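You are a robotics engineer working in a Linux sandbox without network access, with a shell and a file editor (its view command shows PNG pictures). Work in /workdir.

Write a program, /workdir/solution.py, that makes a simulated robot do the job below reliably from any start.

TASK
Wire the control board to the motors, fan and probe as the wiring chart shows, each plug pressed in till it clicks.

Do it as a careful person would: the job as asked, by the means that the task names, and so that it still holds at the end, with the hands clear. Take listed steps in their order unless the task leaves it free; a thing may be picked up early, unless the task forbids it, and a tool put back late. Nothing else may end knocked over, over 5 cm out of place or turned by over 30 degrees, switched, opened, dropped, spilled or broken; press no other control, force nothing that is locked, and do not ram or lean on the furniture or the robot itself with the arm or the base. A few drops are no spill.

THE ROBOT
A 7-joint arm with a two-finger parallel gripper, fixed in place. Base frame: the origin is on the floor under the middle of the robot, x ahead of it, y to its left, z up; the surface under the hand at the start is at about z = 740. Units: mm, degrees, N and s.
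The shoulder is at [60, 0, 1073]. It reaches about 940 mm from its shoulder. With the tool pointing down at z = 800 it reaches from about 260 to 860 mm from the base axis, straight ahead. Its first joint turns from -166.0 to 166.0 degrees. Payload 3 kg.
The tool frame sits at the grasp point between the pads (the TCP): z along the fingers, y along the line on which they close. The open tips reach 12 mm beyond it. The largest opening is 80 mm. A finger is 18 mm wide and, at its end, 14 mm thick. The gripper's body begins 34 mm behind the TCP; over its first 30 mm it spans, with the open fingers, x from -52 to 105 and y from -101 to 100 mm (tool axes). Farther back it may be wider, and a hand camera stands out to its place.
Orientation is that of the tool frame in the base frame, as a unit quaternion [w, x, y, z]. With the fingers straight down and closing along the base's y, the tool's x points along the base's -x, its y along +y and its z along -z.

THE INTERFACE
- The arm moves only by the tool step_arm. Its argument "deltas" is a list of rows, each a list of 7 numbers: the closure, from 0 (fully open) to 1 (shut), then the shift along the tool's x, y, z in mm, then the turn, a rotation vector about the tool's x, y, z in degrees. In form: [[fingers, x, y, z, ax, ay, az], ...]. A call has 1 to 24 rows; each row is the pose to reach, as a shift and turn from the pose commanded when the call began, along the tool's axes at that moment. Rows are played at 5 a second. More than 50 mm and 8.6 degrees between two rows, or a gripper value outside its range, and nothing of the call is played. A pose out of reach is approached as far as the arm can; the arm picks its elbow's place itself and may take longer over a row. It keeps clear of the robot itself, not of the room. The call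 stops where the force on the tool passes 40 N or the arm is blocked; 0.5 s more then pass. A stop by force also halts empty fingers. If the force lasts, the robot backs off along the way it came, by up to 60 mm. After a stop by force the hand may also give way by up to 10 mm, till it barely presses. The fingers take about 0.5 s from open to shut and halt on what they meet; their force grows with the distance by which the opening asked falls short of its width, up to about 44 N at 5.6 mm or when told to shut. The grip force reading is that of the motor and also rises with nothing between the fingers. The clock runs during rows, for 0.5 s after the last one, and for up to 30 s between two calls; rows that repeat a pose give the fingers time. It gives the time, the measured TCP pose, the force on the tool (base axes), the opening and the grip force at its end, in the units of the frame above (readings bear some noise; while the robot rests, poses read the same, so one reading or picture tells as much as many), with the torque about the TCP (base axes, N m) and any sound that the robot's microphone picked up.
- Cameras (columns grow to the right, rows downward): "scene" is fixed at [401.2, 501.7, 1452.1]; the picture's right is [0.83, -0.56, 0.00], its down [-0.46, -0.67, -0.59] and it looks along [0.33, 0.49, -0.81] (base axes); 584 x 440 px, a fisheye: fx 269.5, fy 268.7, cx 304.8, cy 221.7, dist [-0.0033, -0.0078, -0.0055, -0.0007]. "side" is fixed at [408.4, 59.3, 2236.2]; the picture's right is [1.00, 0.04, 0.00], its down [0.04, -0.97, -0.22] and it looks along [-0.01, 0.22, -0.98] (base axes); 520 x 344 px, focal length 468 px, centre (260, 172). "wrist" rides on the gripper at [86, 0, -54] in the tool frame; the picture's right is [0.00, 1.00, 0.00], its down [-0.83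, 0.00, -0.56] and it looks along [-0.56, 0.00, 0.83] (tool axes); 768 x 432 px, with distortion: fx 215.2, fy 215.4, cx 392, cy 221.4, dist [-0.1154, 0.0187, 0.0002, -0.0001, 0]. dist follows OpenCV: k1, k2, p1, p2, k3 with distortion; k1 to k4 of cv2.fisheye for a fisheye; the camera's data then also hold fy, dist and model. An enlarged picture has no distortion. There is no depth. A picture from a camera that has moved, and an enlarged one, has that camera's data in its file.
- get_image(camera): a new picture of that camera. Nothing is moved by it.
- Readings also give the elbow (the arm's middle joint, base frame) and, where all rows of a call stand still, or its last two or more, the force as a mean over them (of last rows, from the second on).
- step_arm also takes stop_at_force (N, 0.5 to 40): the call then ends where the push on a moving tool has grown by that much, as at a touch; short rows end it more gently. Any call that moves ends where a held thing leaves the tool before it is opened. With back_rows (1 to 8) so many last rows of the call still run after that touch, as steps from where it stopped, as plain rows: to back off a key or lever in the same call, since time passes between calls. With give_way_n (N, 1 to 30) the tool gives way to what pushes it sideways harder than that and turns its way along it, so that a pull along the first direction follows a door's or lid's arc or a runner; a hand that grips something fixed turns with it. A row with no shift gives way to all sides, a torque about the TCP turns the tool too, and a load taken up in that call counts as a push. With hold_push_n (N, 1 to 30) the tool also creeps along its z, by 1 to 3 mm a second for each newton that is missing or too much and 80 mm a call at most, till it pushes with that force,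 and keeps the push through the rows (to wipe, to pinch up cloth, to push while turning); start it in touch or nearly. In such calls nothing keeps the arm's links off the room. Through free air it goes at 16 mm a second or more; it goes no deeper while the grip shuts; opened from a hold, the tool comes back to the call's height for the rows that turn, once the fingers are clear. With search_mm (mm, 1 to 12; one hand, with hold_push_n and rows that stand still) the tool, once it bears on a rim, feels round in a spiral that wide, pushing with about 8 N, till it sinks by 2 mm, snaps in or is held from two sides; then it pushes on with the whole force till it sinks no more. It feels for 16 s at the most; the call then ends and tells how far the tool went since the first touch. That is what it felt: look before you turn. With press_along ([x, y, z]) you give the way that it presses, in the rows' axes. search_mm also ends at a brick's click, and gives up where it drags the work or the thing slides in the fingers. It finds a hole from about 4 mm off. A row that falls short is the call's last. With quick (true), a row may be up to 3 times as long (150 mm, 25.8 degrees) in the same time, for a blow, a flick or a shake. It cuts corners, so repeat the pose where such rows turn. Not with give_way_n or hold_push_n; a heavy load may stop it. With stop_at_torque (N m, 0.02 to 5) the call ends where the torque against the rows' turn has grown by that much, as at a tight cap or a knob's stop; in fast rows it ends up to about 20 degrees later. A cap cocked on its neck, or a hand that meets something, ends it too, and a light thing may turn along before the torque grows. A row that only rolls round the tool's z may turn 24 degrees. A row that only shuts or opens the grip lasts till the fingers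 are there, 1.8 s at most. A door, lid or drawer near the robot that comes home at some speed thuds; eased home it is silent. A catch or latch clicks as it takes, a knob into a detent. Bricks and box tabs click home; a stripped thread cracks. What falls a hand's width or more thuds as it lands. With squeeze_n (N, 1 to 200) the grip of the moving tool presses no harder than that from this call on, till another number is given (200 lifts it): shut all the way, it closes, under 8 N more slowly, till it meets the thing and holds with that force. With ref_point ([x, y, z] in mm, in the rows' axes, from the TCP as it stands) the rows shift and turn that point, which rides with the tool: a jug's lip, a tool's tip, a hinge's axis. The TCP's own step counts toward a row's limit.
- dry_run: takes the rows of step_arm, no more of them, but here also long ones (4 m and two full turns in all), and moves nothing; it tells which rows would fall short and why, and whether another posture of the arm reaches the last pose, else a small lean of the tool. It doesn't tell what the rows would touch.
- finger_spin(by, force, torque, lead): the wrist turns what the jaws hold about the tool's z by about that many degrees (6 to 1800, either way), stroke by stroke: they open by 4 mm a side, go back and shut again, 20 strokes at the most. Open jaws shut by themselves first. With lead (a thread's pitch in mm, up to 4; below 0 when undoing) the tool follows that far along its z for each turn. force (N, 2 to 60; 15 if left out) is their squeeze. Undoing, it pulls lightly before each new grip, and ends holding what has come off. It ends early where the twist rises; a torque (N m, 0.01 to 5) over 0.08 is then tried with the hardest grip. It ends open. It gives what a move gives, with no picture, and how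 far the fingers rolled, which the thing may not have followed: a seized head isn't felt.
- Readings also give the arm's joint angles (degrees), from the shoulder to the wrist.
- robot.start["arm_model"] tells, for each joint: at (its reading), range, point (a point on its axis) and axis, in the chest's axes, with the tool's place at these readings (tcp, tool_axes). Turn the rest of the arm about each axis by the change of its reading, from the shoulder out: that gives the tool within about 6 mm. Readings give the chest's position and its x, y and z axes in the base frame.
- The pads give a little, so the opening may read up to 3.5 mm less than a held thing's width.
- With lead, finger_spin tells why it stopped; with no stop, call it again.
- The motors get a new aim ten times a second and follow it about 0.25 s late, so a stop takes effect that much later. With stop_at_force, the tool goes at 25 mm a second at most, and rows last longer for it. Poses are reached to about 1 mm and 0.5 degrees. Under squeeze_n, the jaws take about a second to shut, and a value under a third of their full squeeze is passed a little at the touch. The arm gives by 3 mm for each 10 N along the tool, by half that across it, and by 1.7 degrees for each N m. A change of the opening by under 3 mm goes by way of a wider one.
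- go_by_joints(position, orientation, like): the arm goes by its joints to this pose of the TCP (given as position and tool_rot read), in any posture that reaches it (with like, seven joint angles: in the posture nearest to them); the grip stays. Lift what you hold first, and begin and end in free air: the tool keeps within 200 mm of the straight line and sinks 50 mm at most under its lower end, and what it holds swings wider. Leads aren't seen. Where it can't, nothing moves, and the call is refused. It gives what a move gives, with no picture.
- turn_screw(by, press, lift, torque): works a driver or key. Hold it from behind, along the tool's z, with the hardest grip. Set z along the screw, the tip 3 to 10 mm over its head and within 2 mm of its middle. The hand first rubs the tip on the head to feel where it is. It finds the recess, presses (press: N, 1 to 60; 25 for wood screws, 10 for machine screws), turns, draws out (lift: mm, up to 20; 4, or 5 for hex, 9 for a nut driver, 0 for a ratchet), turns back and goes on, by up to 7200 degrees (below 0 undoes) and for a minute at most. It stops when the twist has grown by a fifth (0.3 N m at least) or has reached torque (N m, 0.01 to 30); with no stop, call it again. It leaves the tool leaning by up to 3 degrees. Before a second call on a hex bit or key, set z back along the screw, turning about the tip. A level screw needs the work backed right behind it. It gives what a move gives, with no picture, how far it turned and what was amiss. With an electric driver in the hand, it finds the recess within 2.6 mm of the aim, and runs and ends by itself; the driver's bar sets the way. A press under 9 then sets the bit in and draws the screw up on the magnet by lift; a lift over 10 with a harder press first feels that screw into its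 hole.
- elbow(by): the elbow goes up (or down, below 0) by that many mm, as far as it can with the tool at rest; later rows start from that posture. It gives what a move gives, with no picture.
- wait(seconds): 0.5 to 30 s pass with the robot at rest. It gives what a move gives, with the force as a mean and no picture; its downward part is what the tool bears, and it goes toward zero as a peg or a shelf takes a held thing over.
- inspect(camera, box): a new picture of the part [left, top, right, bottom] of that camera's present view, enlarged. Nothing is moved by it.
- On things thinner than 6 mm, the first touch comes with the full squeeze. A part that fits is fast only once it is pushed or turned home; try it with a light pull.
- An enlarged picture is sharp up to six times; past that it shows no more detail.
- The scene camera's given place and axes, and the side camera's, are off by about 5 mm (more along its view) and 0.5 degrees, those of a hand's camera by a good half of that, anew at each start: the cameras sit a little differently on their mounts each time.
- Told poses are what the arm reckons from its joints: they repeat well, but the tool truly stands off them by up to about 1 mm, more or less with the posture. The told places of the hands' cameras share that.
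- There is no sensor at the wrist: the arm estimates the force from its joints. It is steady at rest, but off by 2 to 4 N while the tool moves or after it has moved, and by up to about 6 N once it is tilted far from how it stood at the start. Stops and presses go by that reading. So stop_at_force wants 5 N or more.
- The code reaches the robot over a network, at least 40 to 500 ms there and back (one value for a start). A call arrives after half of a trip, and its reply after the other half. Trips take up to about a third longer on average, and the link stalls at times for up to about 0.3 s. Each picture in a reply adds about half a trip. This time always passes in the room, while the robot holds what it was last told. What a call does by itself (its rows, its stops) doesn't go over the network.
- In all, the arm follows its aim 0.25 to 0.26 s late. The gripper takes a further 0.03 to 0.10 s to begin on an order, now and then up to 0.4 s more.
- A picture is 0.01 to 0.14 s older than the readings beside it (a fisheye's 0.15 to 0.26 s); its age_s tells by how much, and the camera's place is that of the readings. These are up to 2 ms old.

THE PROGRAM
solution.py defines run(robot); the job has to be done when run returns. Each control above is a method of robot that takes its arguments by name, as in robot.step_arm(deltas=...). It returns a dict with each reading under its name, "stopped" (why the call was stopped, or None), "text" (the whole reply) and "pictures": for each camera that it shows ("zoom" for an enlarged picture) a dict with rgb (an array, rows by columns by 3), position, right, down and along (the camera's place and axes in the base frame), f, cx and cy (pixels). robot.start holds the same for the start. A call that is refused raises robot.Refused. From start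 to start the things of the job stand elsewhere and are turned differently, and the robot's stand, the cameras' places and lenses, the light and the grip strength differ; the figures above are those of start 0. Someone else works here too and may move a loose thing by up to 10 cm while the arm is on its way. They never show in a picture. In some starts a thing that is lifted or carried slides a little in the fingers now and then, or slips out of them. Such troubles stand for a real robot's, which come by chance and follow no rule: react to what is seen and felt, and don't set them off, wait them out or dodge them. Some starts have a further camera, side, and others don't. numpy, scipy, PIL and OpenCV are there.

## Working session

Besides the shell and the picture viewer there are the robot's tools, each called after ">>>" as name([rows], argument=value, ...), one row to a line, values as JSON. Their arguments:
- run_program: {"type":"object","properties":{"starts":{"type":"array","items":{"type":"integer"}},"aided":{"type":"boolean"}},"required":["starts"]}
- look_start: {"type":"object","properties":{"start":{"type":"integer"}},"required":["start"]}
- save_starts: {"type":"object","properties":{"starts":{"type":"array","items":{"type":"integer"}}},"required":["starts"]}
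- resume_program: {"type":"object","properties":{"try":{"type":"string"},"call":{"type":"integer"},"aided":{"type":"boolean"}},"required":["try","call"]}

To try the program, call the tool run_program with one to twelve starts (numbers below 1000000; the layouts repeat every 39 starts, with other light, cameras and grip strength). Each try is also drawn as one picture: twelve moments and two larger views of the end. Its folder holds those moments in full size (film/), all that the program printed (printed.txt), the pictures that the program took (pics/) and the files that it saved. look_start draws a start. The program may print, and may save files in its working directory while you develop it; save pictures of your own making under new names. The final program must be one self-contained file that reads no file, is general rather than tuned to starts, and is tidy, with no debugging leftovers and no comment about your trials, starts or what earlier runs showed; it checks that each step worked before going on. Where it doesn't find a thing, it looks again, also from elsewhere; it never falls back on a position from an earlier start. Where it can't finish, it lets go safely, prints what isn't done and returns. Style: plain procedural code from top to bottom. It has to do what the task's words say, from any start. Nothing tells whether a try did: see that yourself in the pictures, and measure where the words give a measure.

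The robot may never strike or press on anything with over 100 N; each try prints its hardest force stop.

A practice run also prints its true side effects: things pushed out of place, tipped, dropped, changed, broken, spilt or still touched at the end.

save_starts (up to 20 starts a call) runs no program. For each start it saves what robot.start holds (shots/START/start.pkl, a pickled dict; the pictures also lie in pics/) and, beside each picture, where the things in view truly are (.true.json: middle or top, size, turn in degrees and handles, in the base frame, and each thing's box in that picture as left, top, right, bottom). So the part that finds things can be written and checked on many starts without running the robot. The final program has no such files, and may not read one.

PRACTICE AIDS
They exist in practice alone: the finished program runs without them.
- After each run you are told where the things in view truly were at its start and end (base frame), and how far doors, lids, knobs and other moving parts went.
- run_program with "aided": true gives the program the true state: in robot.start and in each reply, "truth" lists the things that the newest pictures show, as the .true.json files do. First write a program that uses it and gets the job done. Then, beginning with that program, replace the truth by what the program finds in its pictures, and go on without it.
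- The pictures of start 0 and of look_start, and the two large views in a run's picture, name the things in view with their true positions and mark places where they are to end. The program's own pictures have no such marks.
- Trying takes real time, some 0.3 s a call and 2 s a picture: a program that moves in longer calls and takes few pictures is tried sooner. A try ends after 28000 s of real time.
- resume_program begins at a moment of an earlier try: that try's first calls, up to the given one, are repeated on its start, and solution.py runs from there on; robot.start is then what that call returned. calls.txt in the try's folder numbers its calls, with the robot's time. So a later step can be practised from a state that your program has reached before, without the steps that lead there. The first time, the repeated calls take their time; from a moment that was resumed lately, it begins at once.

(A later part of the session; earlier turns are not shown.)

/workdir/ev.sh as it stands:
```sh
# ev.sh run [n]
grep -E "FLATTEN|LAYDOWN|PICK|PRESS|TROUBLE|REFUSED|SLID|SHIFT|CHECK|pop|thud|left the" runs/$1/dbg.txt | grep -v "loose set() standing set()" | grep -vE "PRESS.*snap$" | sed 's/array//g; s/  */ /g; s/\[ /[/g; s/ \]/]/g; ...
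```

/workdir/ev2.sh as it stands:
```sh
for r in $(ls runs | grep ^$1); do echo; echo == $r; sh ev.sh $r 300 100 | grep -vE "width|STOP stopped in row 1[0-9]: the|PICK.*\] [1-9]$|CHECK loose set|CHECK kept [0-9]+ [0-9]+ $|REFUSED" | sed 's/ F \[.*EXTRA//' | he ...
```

>>> run_program(starts=[430,433,436,439,442,428])

```text
start 430: the program ran to its end; ended at 1093 s after 698 calls; force stops 0; side effects: none; picture: runs/053_start430/film.png
truly, at the start (base frame, mm): yellow lead middle [571.0, 156.0, 742.0]; yellow plug middle [476.0, 256.0, 745.0], turned 44.0 degrees; yellow plug middle [666.0, 55.0, 745.0], turned -136.0 degrees; green lead middle [295.0, 504.0, 742.0]; green plug middle [241.0, 632.0, 745.0], turned 24.0 degrees; green plug middle [354.0, 379.0, 745.0], turned -156.0 degrees; blue lead middle [179.0, 564.0, 742.0]; blue plug middle [112.0, 685.0, 745.0], turned 30.0 degrees; blue plug middle [251.0, 446.0, 745.0], turned -150.0 degrees; purple lead middle [652.0, 234.0, 742.0]; purple plug middle [566.0, 342.0, 745.0], turned 39.0 degrees; purple plug middle [740.0, 126.0, 745.0], turned -141.0 degrees; red lead middle [705.0, 214.0, 742.0]; red plug middle [611.0, 316.0, 745.0], turned 42.0 degrees; red plug middle [796.0, 110.0, 745.0], turned -138.0 degrees; orange lead middle [283.0, 707.0, 742.0]
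truly, at the end (base frame, mm): yellow lead middle [455.0, 499.0, 794.0]; yellow plug middle [522.0, 545.0, 776.0], turned -47.0 degrees; yellow plug middle [435.0, 471.0, 775.0], turned 135.0 degrees; green lead middle [436.0, 501.0, 790.0]; green plug middle [472.0, 596.0, 776.0], turned -45.0 degrees; green plug middle [456.0, 449.0, 775.0], turned 135.0 degrees; blue lead middle [526.0, 410.0, 789.0]; blue plug middle [478.0, 429.0, 775.0], turned 131.0 degrees; blue plug middle [625.0, 444.0, 776.0], turned -45.0 degrees; purple lead middle [526.0, 420.0, 779.0]; purple plug middle [499.0, 407.0, 775.0], turned 135.0 degrees; purple plug middle [574.0, 494.0, 776.0], turned -45.0 degrees; red lead middle [405.0, 533.0, 783.0]; red plug middle [398.0, 452.0, 775.0], turned 135.0 degrees; red plug middle [421.0, 647.0, 776.0], turned -45.0 degrees; orange lead middle [560.0, 377.0, 778.0]
Setback: the lead slipped from the fingers
Setback: the lead slipped from the fingers
Setback: the lead slipped from the fingers
Setback: the plug is not squarely between the fingers
Setback: the lead slipped from the fingers
All twelve plugs clicked home.

start 433: the program ran to its end; ended at 1284 s after 900 calls; force stops 0; side effects: wb green lead a is still touched; picture: runs/053_start433/film.png
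truly, at the start (base frame, mm): yellow lead middle [534.0, 168.0, 742.0]; yellow plug middle [472.0, 292.0, 745.0], turned 27.0 degrees; yellow plug middle [596.0, 44.0, 745.0], turned -153.0 degrees; green lead middle [122.0, 495.0, 742.0]; green plug middle [34.0, 602.0, 745.0], turned 40.0 degrees; green plug middle [213.0, 391.0, 745.0], turned -140.0 degrees; blue lead middle [163.0, 645.0, 744.0]; blue plug middle [34.0, 695.0, 745.0], turned 67.0 degrees; blue plug middle [291.0, 595.0, 745.0], turned -117.0 degrees; purple lead middle [420.0, 200.0, 743.0]; purple plug middle [298.0, 264.0, 745.0], turned 63.0 degrees; purple plug middle [546.0, 141.0, 749.0], turned -114.0 degrees; red lead middle [561.0, 327.0, 742.0]; red plug middle [464.0, 426.0, 745.0], turned 43.0 degrees; red plug middle [655.0, 225.0, 745.0], turned -137.0 degrees; orange lead middle [155.0, 585.0, 742.0]
truly, at the end (base frame, mm): yellow lead middle [350.0, 467.0, 786.0]; yellow plug middle [328.0, 435.0, 775.0], turned 135.0 degrees; yellow plug middle [417.0, 510.0, 776.0], turned -45.0 degrees; green lead middle [248.0, 531.0, 755.0]; green plug middle [366.0, 561.0, 778.0], turned -45.0 degrees; green plug middle [114.0, 521.0, 745.0], turned 91.0 degrees; blue lead middle [420.0, 401.0, 789.0]; blue plug middle [519.0, 408.0, 776.0], turned -45.0 degrees; blue plug middle [371.0, 392.0, 775.0], turned 135.0 degrees; purple lead middle [427.0, 342.0, 763.0]; purple plug middle [468.0, 459.0, 776.0], turned -44.0 degrees; purple plug middle [430.0, 216.0, 747.0], turned 168.0 degrees; red lead middle [561.0, 327.0, 742.0]; red plug middle [464.0, 426.0, 745.0], turned 43.0 degrees; red plug middle [655.0, 225.0, 745.0], turned -137.0 degrees; orange lead middle [156.0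, 585.0, 742.0]
Setback: the lead slipped from the fingers
Setback: the lead slipped from the fingers
Setback: the lead slipped from the fingers
Setback: the lead slipped from the fingers
call limit 6

start 436: the program ran to its end; ended at 1304 s after 900 calls; force stops 0; side effects: wb red lead b is still touched; picture: runs/053_start436/film.png
truly, at the start (base frame, mm): yellow lead middle [590.0, 137.0, 742.0]; yellow plug middle [528.0, 261.0, 745.0], turned 27.0 degrees; yellow plug middle [651.0, 13.0, 747.0], turned -155.0 degrees; green lead middle [153.0, 394.0, 742.0]; green plug middle [54.0, 492.0, 745.0], turned 46.0 degrees; green plug middle [254.0, 300.0, 745.0], turned -134.0 degrees; blue lead middle [219.0, 502.0, 742.0]; blue plug middle [128.0, 607.0, 745.0], turned 42.0 degrees; blue plug middle [310.0, 398.0, 745.0], turned -140.0 degrees; purple lead middle [636.0, 6.0, 742.0]; purple plug middle [509.0, 59.0, 745.0], turned 68.0 degrees; purple plug middle [765.0, -46.0, 745.0], turned -112.0 degrees; red lead middle [732.0, 151.0, 742.0]; red plug middle [602.0, 198.0, 745.0], turned 70.0 degrees; red plug middle [862.0, 102.0, 745.0], turned -110.0 degrees; orange lead middle [257.0, 353.0, 742.0]
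truly, at the end (base frame, mm): yellow lead middle [378.0, 384.0, 751.0]; yellow plug middle [264.0, 448.0, 746.0], turned 75.0 degrees; yellow plug middle [487.0, 369.0, 776.0], turned -46.0 degrees; green lead middle [394.0, 328.0, 776.0]; green plug middle [436.0, 420.0, 776.0], turned -45.0 degrees; green plug middle [421.0, 272.0, 775.0], turned 135.0 degrees; blue lead middle [492.0, 232.0, 787.0]; blue plug middle [589.0, 267.0, 776.0], turned -45.0 degrees; blue plug middle [441.0, 251.0, 775.0], turned 135.0 degrees; purple lead middle [471.0, 263.0, 791.0]; purple plug middle [538.0, 318.0, 776.0], turned -45.0 degrees; purple plug middle [464.0, 230.0, 775.0], turned 135.0 degrees; red lead middle [258.0, 421.0, 750.0]; red plug middle [130.0, 450.0, 745.0], turned 61.0 degrees; red plug middle [378.0, 464.0, 777.0], turned -45.0 degrees; orange lead middle [678.0, 42.0, 748.0]
Setback: the lead slipped from the fingers
Setback: the lead slipped from the fingers
Setback: the lead slipped from the fingers
Setback: the plug did not click
Setback: the plug does not lie as the map showed
Setback: the plug does not lie as the map showed
call limit 7

start 439: the program ran to its end; ended at 1330 s after 853 calls; force stops 0; side effects: none; picture: runs/053_start439/film.png
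truly, at the start (base frame, mm): yellow lead middle [461.0, 98.0, 742.0]; yellow plug middle [374.0, 206.0, 745.0], turned 39.0 degrees; yellow plug middle [549.0, -9.0, 745.0], turned -141.0 degrees; green lead middle [99.0, 473.0, 742.0]; green plug middle [3.0, 574.0, 745.0], turned 45.0 degrees; green plug middle [198.0, 376.0, 745.0], turned -135.0 degrees; blue lead middle [242.0, 552.0, 742.0]; blue plug middle [122.0, 621.0, 745.0], turned 61.0 degrees; blue plug middle [365.0, 487.0, 745.0], turned -119.0 degrees; purple lead middle [511.0, 172.0, 742.0]; purple plug middle [445.0, 293.0, 745.0], turned 29.0 degrees; purple plug middle [579.0, 51.0, 745.0], turned -151.0 degrees; red lead middle [603.0, 174.0, 742.0]; red plug middle [488.0, 251.0, 745.0], turned 55.0 degrees; red plug middle [716.0, 93.0, 745.0], turned -125.0 degrees; orange lead middle [244.0, 689.0, 742.0]
truly, at the end (base frame, mm): yellow lead middle [364.0, 448.0, 794.0]; yellow plug middle [329.0, 435.0, 775.0], turned 134.0 degrees; yellow plug middle [417.0, 510.0, 776.0], turned -44.0 degrees; green lead middle [332.0, 464.0, 788.0]; green plug middle [350.0, 415.0, 776.0], turned 136.0 degrees; green plug middle [366.0, 561.0, 776.0], turned -45.0 degrees; blue lead middle [422.0, 372.0, 789.0]; blue plug middle [518.0, 407.0, 777.0], turned -41.0 degrees; blue plug middle [370.0, 392.0, 775.0], turned 135.0 degrees; purple lead middle [389.0, 409.0, 792.0]; purple plug middle [393.0, 372.0, 775.0], turned -46.0 degrees; purple plug middle [467.0, 459.0, 775.0], turned -46.0 degrees; red lead middle [303.0, 499.0, 784.0]; red plug middle [315.0, 612.0, 776.0], turned -45.0 degrees; red plug middle [292.0, 417.0, 774.0], turned 135.0 degrees; orange lead middle [453.0, 346.0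, 784.0]
Setback: the lead slipped from the fingers
Setback: the lead slipped from the fingers
Setback: the lead slipped from the fingers
Setback: the plug did not click
Setback: the lead slipped from the fingers
All twelve plugs clicked home.

start 442: the program ran to its end; ended at 1010 s after 711 calls; force stops 0; side effects: none; picture: runs/053_start442/film.png
truly, at the start (base frame, mm): yellow lead middle [636.0, 86.0, 743.0]; yellow plug middle [510.0, 144.0, 745.0], turned 69.0 degrees; yellow plug middle [760.0, 25.0, 745.0], turned -116.0 degrees; green lead middle [152.0, 478.0, 742.0]; green plug middle [66.0, 587.0, 745.0], turned 39.0 degrees; green plug middle [242.0, 373.0, 745.0], turned -141.0 degrees; blue lead middle [202.0, 450.0, 742.0]; blue plug middle [125.0, 565.0, 745.0], turned 35.0 degrees; blue plug middle [284.0, 338.0, 745.0], turned -145.0 degrees; purple lead middle [583.0, 95.0, 742.0]; purple plug middle [486.0, 194.0, 745.0], turned 49.0 degrees; purple plug middle [679.0, -5.0, 745.0], turned -135.0 degrees; red lead middle [659.0, 189.0, 742.0]; red plug middle [590.0, 309.0, 745.0], turned 29.0 degrees; red plug middle [725.0, 67.0, 745.0], turned -151.0 degrees; orange lead middle [364.0, 560.0, 742.0]
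truly, at the end (base frame, mm): yellow lead middle [423.0, 395.0, 782.0]; yellow plug middle [400.0, 365.0, 775.0], turned 135.0 degrees; yellow plug middle [488.0, 439.0, 776.0], turned -45.0 degrees; green lead middle [407.0, 395.0, 790.0]; green plug middle [420.0, 342.0, 776.0], turned 135.0 degrees; green plug middle [436.0, 490.0, 776.0], turned -45.0 degrees; blue lead middle [491.0, 299.0, 780.0]; blue plug middle [442.0, 321.0, 777.0], turned 135.0 degrees; blue plug middle [589.0, 337.0, 776.0], turned -45.0 degrees; purple lead middle [464.0, 339.0, 783.0]; purple plug middle [539.0, 388.0, 776.0], turned -45.0 degrees; purple plug middle [464.0, 301.0, 775.0], turned 135.0 degrees; red lead middle [366.0, 426.0, 784.0]; red plug middle [362.0, 345.0, 775.0], turned 135.0 degrees; red plug middle [386.0, 541.0, 776.0], turned -45.0 degrees; orange lead middle [524.0, 272.0, 780.0]
Setback: the lead slipped from the fingers
Setback: the lead slipped from the fingers
Setback: the lead slipped from the fingers
Setback: the plug sits badly between the fingers
Setback: the plug sits badly between the fingers
Setback: the lead slipped from the fingers
Setback: the plug sits badly between the fingers
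All twelve plugs clicked home.

start 428: the program ran to its end; ended at 1242 s after 900 calls; force stops 0; side effects: wb orange lead a is still touched; picture: runs/053_start428/film.png
truly, at the start (base frame, mm): yellow lead middle [489.0, -216.0, 742.0]; yellow plug middle [444.0, -84.0, 745.0], turned 19.0 degrees; yellow plug middle [534.0, -346.0, 745.0], turned -161.0 degrees; green lead middle [397.0, 388.0, 742.0]; green plug middle [404.0, 527.0, 745.0], turned -2.0 degrees; green plug middle [394.0, 250.0, 745.0], turned 178.0 degrees; blue lead middle [459.0, 285.0, 742.0]; blue plug middle [528.0, 406.0, 745.0], turned -29.0 degrees; blue plug middle [394.0, 163.0, 745.0], turned 151.0 degrees; purple lead middle [513.0, -176.0, 743.0]; purple plug middle [560.0, -46.0, 745.0], turned -19.0 degrees; purple plug middle [467.0, -307.0, 745.0], turned 161.0 degrees; red lead middle [581.0, -162.0, 742.0]; red plug middle [556.0, -298.0, 745.0], turned 170.0 degrees; orange lead middle [606.0, 338.0, 742.0]; orange plug middle [584.0, 474.0, 745.0], turned 8.0 degrees
truly, at the end (base frame, mm): yellow lead middle [569.0, 125.0, 796.0]; yellow plug middle [655.0, 116.0, 776.0], turned -89.0 degrees; yellow plug middle [541.0, 125.0, 775.0], turned 90.0 degrees; green lead middle [557.0, 153.0, 778.0]; green plug middle [655.0, 188.0, 776.0], turned -90.0 degrees; green plug middle [539.0, 95.0, 775.0], turned 90.0 degrees; blue lead middle [561.0, 17.0, 787.0]; blue plug middle [655.0, -28.0, 776.0], turned -90.0 degrees; blue plug middle [539.0, 65.0, 776.0], turned 90.0 degrees; purple lead middle [574.0, 26.0, 785.0]; purple plug middle [541.0, 35.0, 775.0], turned 90.0 degrees; purple plug middle [655.0, 43.0, 776.0], turned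 -86.0 degrees; red lead middle [564.0, 187.0, 781.0]; red plug middle [655.0, 260.0, 776.0], turned -90.0 degrees; orange lead middle [542.0, -156.0, 751.0]; orange plug middle [655.0, -100.0, 776.0], turned -90.0 degrees
Setback: the lead slipped from the fingers
Setback: the lead slipped from the fingers
Setback: the lead slipped from the fingers
Setback: the lead slipped from the fingers
Setback: something is in the fingers' way
Setback: something is in the fingers' way
Setback: something is in the fingers' way
Setback: something is in the fingers' way
Setback: something is in the fingers' way
Setback: something is in the fingers' way
Setback: something is in the fingers' way
call limit 11
```

```bash
cd /workdir; sed -i 's/CHECK loose set|/CHECK loose set|CHECK kept [0-9]+ [0-9]+ $|/' ev2.sh; sh ev2.sh 053 60
```

```text
== 053_start428
[67 101] SHIFT EMULATED SLIP FEED [45 -53 48];[69 103] TROUBLE the lead slipped from the fingers;[76 112]  [44 -53 220] {'heard': 'thud'};[88 124] PICK FEED board [[117 -121] 163] 0;[97 138] FLATTEN FEED 8 [-15 -11] 15;[100 140] LAYDOWN FEED;[197 283] SHIFT EMULATED SLIP X [-76 -38 53];[199 285] TROUBLE the lead slipped from the fingers;[218 305] PICK X board [[-99 -104] -152] 0;[227 319] FLATTEN X 10 [-11 39] 10;[228 320] LAYDOWN X;[258 366] FLATTEN X 5 [-10 4] 15;[331 476] SHIFT EMULATED SLIP Z [54 -51 54];[333 479] TROUBLE the lead slipped from the fingers;[352 500] PICK Z board [[68  -118] 118] 0;[361 514] FLATTEN Z 6 [-1 -72] 10;[362 515] LAYDOWN Z;[392 556] FLATTEN Z 7 [-25 -9] 15;[466 663] SHIFT EMULATED SLIP Y [-58 -48 54];[468 665] TROUBLE the lead slipped from the fingers;[487 686] PICK Y board [[-66 -103] -107] 0;[496 694] SHIFT Y [-109 -81 14] -151 13;[500 703] TROUBLE something is in the fingers' way;[518 724] PICK Y board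 [[-66 -103] -108] 0;[527 735] SHIFT Y [-109 -81 14] -150 13;[531 743] TROUBLE something is in the fingers' way;[549 763] PICK Y board [[-66 -103] -107] 0;[558 772] SHIFT Y [-108 -82 14] -147 13;[562 781] TROUBLE something is in the fingers' way;[580 801] PICK Y board [[-66 -103] -108] 0;[589 810] SHIFT Y [-109 -81 14] -151 13;[593 818] TROUBLE something is in the fingers' way;[611 838] PICK Y board [[-66 -103] -108] 0;[620 846] SHIFT Y [-110 -78 15] -162 13;[624 855] TROUBLE something is in the fingers' way;[642 874] PICK Y board [[-66 -103] -108] 0;[651 884] SHIFT Y [-109 -82 14] -147 13;[655 893] TROUBLE something is in the fingers' way;[673 913] PICK Y board [[-66 -103] -107] 0;[682 923] SHIFT Y [-109 -81 14] -150 13;[686 931] TROUBLE something is in the fingers' way;[704 952] PICK Y board [[-66 -103] -107] 0;[713 960] SHIFT Y [-109 -81 18] -150 13;[718 970] LAYDOWN Y;[723 980] SHIFT stroke 47;[724 983]  [-259 -66 21] {'heard': 'pop'};[724 983] SHIFT stroked 4 0;[738 1002] CHECK loose {'Y' 'rail'} absent {'Y' 'rail'};[750 1018] FLATTEN Y 8 [-12 10] 15;[784 1068] FLATTEN Y 6 [-11 -2] 15;
== 053_start430
[64 102] SHIFT EMULATED SLIP FEED [97 -46 61];[66 105] TROUBLE the lead slipped from the fingers;[82 125] CHECK kept 1 1 {'Y' 'board'};[85 128] PICK FEED board [[128 -104] 157] 0;[94 139] SHIFT FEED [133 -78 26] 166 13;[99 150] LAYDOWN FEED;[104 160] SHIFT stroke 22;[105 162] SHIFT stroked 4 0;[131 199] FLATTEN FEED 7 [-20 -2] 15;[269 424] SHIFT EMULATED SLIP X [-76 -37 54];[271 427] TROUBLE the lead slipped from the fingers;[290 450] PICK X board [[-103 -87] -151] 0;[299 461] SHIFT X [-126 -35 13] -171 13;[304 472] LAYDOWN X;[309 482] SHIFT stroke 4;[310 483] SHIFT stroked 4 0;[402 628] SHIFT EMULATED SLIP Y [-108 -48 60];[404 631] TROUBLE the lead slipped from the fingers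;[420 652] CHECK kept 7 7 {'Y' 'board'};[423 654] PICK Y board [[-108 -144] -163] 0;[439 680] TROUBLE the plug is not squarely between the fingers;[458 703] PICK Y board [[-108 -144] -163] 0;[467 720] FLATTEN Y 8 [-21 -0] 15;[470 722] LAYDOWN Y;[499 770] FLATTEN Y 6 [-16 -2] 15;[572 889] SHIFT EMULATED SLIP FAN [-128 -63 54];[574 892] TROUBLE the lead slipped from the fingers;[602 932] FLATTEN FAN 10 [-29 17] 11;
== 053_start433
[61 97] FLATTEN FEED 5 [-7 2] 15;[69 107] SHIFT EMULATED SLIP FEED [66 -52 54];[71 110] TROUBLE the lead slipped from the fingers;[90 130] PICK FEED board [[89  -124] 158] 0;[99 145] FLATTEN FEED 11 [-31 -9] 15;[102 147] LAYDOWN FEED;[122 175] PICK FEED board [[179 -80] -169] 0;[131 190] FLATTEN FEED 8 [-26 -3] 15;[134 192] LAYDOWN FEED;[154 219] PICK FEED board [[179 -79] -165] 0;[163 234] FLATTEN FEED 8 [-21 -3] 15;[166 236] LAYDOWN FEED;[186 265] PICK FEED board [[187 -82] -159] 0;[195 280] FLATTEN FEED 8 [-21 -0] 15;[198 282] LAYDOWN FEED;[218 310] PICK FEED board [[182 -74] -167] 0;[227 325] FLATTEN FEED 9 [-22 -4] 15;[230 327] LAYDOWN FEED;[250 354] PICK FEED board [[182 -74] -168] 0;[259 368] FLATTEN FEED 9 [-22 -5] 15;[262 370] LAYDOWN FEED;[282 398] PICK FEED board [[187 -83] -158] 0;[291 413] FLATTEN FEED 7 [-21 3] 15;[294 415] LAYDOWN FEED;[314 442] PICK FEED board [[186 -82] -158] 0;[323 456] FLATTEN FEED 8 [-20 3] 15;[326 458] LAYDOWN FEED;[346 486] PICK FEED board [[181 -75] -168] 0;[355 500] FLATTEN FEED 8 [-26 -5] 15;[358 502] LAYDOWN FEED;[378 531] PICK FEED board [[187 -83] -157] 0;[387 545] FLATTEN FEED 8 [-21 -1] 15;[390 547] LAYDOWN FEED;[410 574] PICK FEED board [[180 -83] -168] 0;[419 589] FLATTEN FEED 8 [-21 2] 15;[422 591] LAYDOWN FEED;[442 618] PICK FEED board [[180 -79] -170] 0;[451 633] FLATTEN FEED 8 [-22 -4] 15;[454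 635] LAYDOWN FEED;[517 732] SHIFT EMULATED SLIP Z [97 -51 60];[519 734] TROUBLE the lead slipped from the fingers;[538 755] PICK Z board [[78 -138] 158] 0;[547 770] FLATTEN Z 8 [-19 -1] 15;[550 772] LAYDOWN Z;[649 924] SHIFT EMULATED SLIP X [-73 -36 54];[651 926] TROUBLE the lead slipped from the fingers;[670 947] PICK X board [[-97  -92] -157] 0;[679 958] SHIFT X [-102 -38 37] 157 13;[684 969] LAYDOWN X;[689 978] SHIFT stroke 41;[690 981] SHIFT stroked 4 0;[707 1003] PICK X board [[-242  22] 126] 0;[716 1017] FLATTEN X 6 [-14 0] 15;[719 1019] LAYDOWN X;[816 1161] SHIFT EMULATED SLIP Y [-15 -51 48];[818 1164] TROUBLE the lead slipped from the fingers;[825 1172]  [-15 -52 219] {'heard': 'thud'};[837 1185] PICK Y board [[-10 -102] -94] 0;[846 1195] SHIFT Y [-49 -91 34] -118 13;[851 1205] LAYDOWN Y;
== 053_start436
[61 93] FLATTEN FEED 5 [-9 -0] 15;[68 103] SHIFT EMULATED SLIP FEED [88 -48 61];[70 106] TROUBLE the lead slipped from the fingers;[89 128] PICK FEED board [[122 -111] -175] 0;[98 141] FLATTEN FEED 8 [-15 -11] 15;[101 143] LAYDOWN FEED;[130 186] FLATTEN FEED 8 [-22 -2] 15;[265 391] SHIFT EMULATED SLIP X [-102 -17 59];[267 393] TROUBLE the lead slipped from the fingers;[286 413] PICK X board [[-146 -74] 175] 0;[295 421] SHIFT X [-138 -47 26] 169 13;[300 430] LAYDOWN X;[305 440] SHIFT stroke 16;[306 441] SHIFT stroked 4 0;[323 462] PICK X board [[-243 35] 116] 0;[332 475] FLATTEN X 7 [-12 2] 15;[335 477] LAYDOWN X;[355 507] PICK X board [[-246  24] 118] 0;[363 516] LAYDOWN X;[383 545] PICK X board [[-246 21] 119] 0;[391 554] LAYDOWN X;[411 584] PICK X board [[-243 3] 125] 0;[419 593] LAYDOWN X;[439 623] PICK X board [[-248 23] 118] 0;[447 633] LAYDOWN X;[467 663] PICK X board [[-248 21] 119] 0;[475 673] LAYDOWN X;[495 703] PICK X board [[-247 11] 121] 0;[503 713]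 LAYDOWN X;[523 743] PICK X board [[-247 21] 118] 0;[531 753] LAYDOWN X;[551 783] PICK X board [[-248 14] 120] 0;[559 793] LAYDOWN X;[579 822] PICK X board [[-248 18] 119] 0;[587 831] LAYDOWN X;[607 862] PICK X board [[-248 24] 116] 0;[615 872] LAYDOWN X;[746 1073] SHIFT EMULATED SLIP PROBE [83 -65 49];[748 1076] TROUBLE the lead slipped from the fingers;[779 1119] FLATTEN PROBE 10 [-29 -25] 13;[792 1134] SLID [2 0 2];[794 1143] PRESS PROBE board [6 1 1] 8 ;[796 1144] SLID [-2 0 -3];[798 1150] PRESS PROBE board [3 -0 0] 8 ;[800 1151] SLID [-1 -0 -2];[802 1171] PRESS PROBE board [7 5 7] 8 ;[803 1173] TROUBLE the plug did not click;[805 1173] LAYDOWN PROBE;[831 1212] TROUBLE the plug does not lie as the map showed;[840 1222] TROUBLE the plug does not lie as the map showed;[845 1225] PICK PROBE board [[337 -72] -122] 0;[854 1233] SHIFT PROBE [289 -49 31] -124 13;[859 1244] LAYDOWN PROBE;[864 1252] SHIFT stroke 28;[865 1254]  [331 -67 21] {'heard': 'pop'};[865 1254] SHIFT stroked 4 0;[879 1272] CHECK loose {'PROBE' 'rail'} absent {'PROBE' 'rail'};
== 053_start439
[54 85] PICK X board [[-206 -58] 105] 0;[63 102] LAYDOWN PROBE;[104 170] SHIFT EMULATED SLIP X [-96 -45 59];[106 173] TROUBLE the lead slipped from the fingers;[125 196] PICK X board [[-132 -118] 164] 0;[134 211] FLATTEN X 8 [-14 17] 15;[137 213] LAYDOWN X;[166 258] FLATTEN X 6 [-12 3] 15;[238 365] SHIFT EMULATED SLIP Y [-57 -51 54];[240 368] TROUBLE the lead slipped from the fingers;[259 390] PICK Y board [[-60  -118] -120] 0;[268 405] FLATTEN Y 8 [-2 79] 10;[269 406] LAYDOWN Y;[299 454] FLATTEN Y 10 [-28 11] 15;[372 563] SHIFT EMULATED SLIP FEED [44 -54 48];[374 566] TROUBLE the lead slipped from the fingers;[381 574]  [45 -54 219] {'heard': 'thud'};[393 589] PICK FEED board [[89 -124] 157] 0;[402 603] FLATTEN FEED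 8 [-2 -52] 9;[403 604] LAYDOWN FEED;[433 649] FLATTEN FEED 7 [-20 -2] 15;[446 665] SLID [1 0 1];[448 683] PRESS FEED board [2 0 6] 5 ;[450 685] SLID [-0 -0 -1];[452 690] PRESS FEED board [-3 0 -0] 5 ;[456 696] PRESS FEED board [3 -0 -0] 5 ;[457 697] TROUBLE the plug did not click;[459 697] LAYDOWN FEED;[488 747] FLATTEN FEED 7 [-23 -2] 15;[511 781]  [45 -12 220] {'heard': 'pop'};[520 793] CHECK loose {'FEED' 'board'} absent {'FEED' 'board'};[520 793] CHECK kept 4 5 {'FEED' 'rail'};[528 809]  [35 86 45] {'heard': 'pop'};[530 809] SLID [2 -0 -1];[561 860] FLATTEN FEED 9 [10 81] 10;[629 974] SHIFT EMULATED SLIP Z [55 -52 54];[631 977] TROUBLE the lead slipped from the fingers;[638 985]  [55 -52 219] {'heard': 'thud'};[650 998] PICK Z board [[42 -124] 110] 0;[659 1013] FLATTEN Z 11 [-17 -53] 9;[660 1015] LAYDOWN Z;[690 1060] FLATTEN Z 9 [-22 2] 15;[769 1191] SLID [1 0 2];[792 1232] FLATTEN PROBE 6 [-9 0] 13;
== 053_start442
[65 101] SHIFT EMULATED SLIP X [-70 -42 54];[67 103] TROUBLE the lead slipped from the fingers;[86 124] PICK X board [[-87 -123] -169] 0;[95 138] FLATTEN X 11 [-24 15] 15;[98 140] LAYDOWN X;[127 184] FLATTEN X 7 [-12 2] 15;[194 285] SHIFT EMULATED SLIP FEED [111 -46 66];[196 287] TROUBLE the lead slipped from the fingers;[224 324] FLATTEN FEED 6 [-14 -0] 15;[292 422] SHIFT EMULATED SLIP Z [107 -51 60];[294 425] TROUBLE the lead slipped from the fingers;[313 445] PICK Z board [[120 -140] 157] 0;[322 459] FLATTEN Z 11 [-40 0] 15;[325 461] TROUBLE the plug sits badly between the fingers;[343 483] PICK Z board [[121 -142] 158] 0;[352 498] FLATTEN Z 11 [-32 -1] 15;[355 501] TROUBLE the plug sits badly between the fingers;[373 521] PICK Z board [[120 -143] 156] 0;[382 530] SHIFT Z [124 -116 29] 170 13;[387 540] LAYDOWN Z;[392 549] SHIFT stroke 18;[393 551] SHIFT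 stroked 4 1;[419 588] FLATTEN Z 9 [-32 -1] 15;[556 792] SHIFT EMULATED SLIP FAN [-124 -66 54];[558 794] TROUBLE the lead slipped from the fingers;[577 814] PICK FAN board [[-105 -136] -132] 0;[586 828] FLATTEN FAN 9 [-23 8] 11;[589 830] TROUBLE the plug sits badly between the fingers;[616 864] FLATTEN FAN 8 [-25 4] 11;
```

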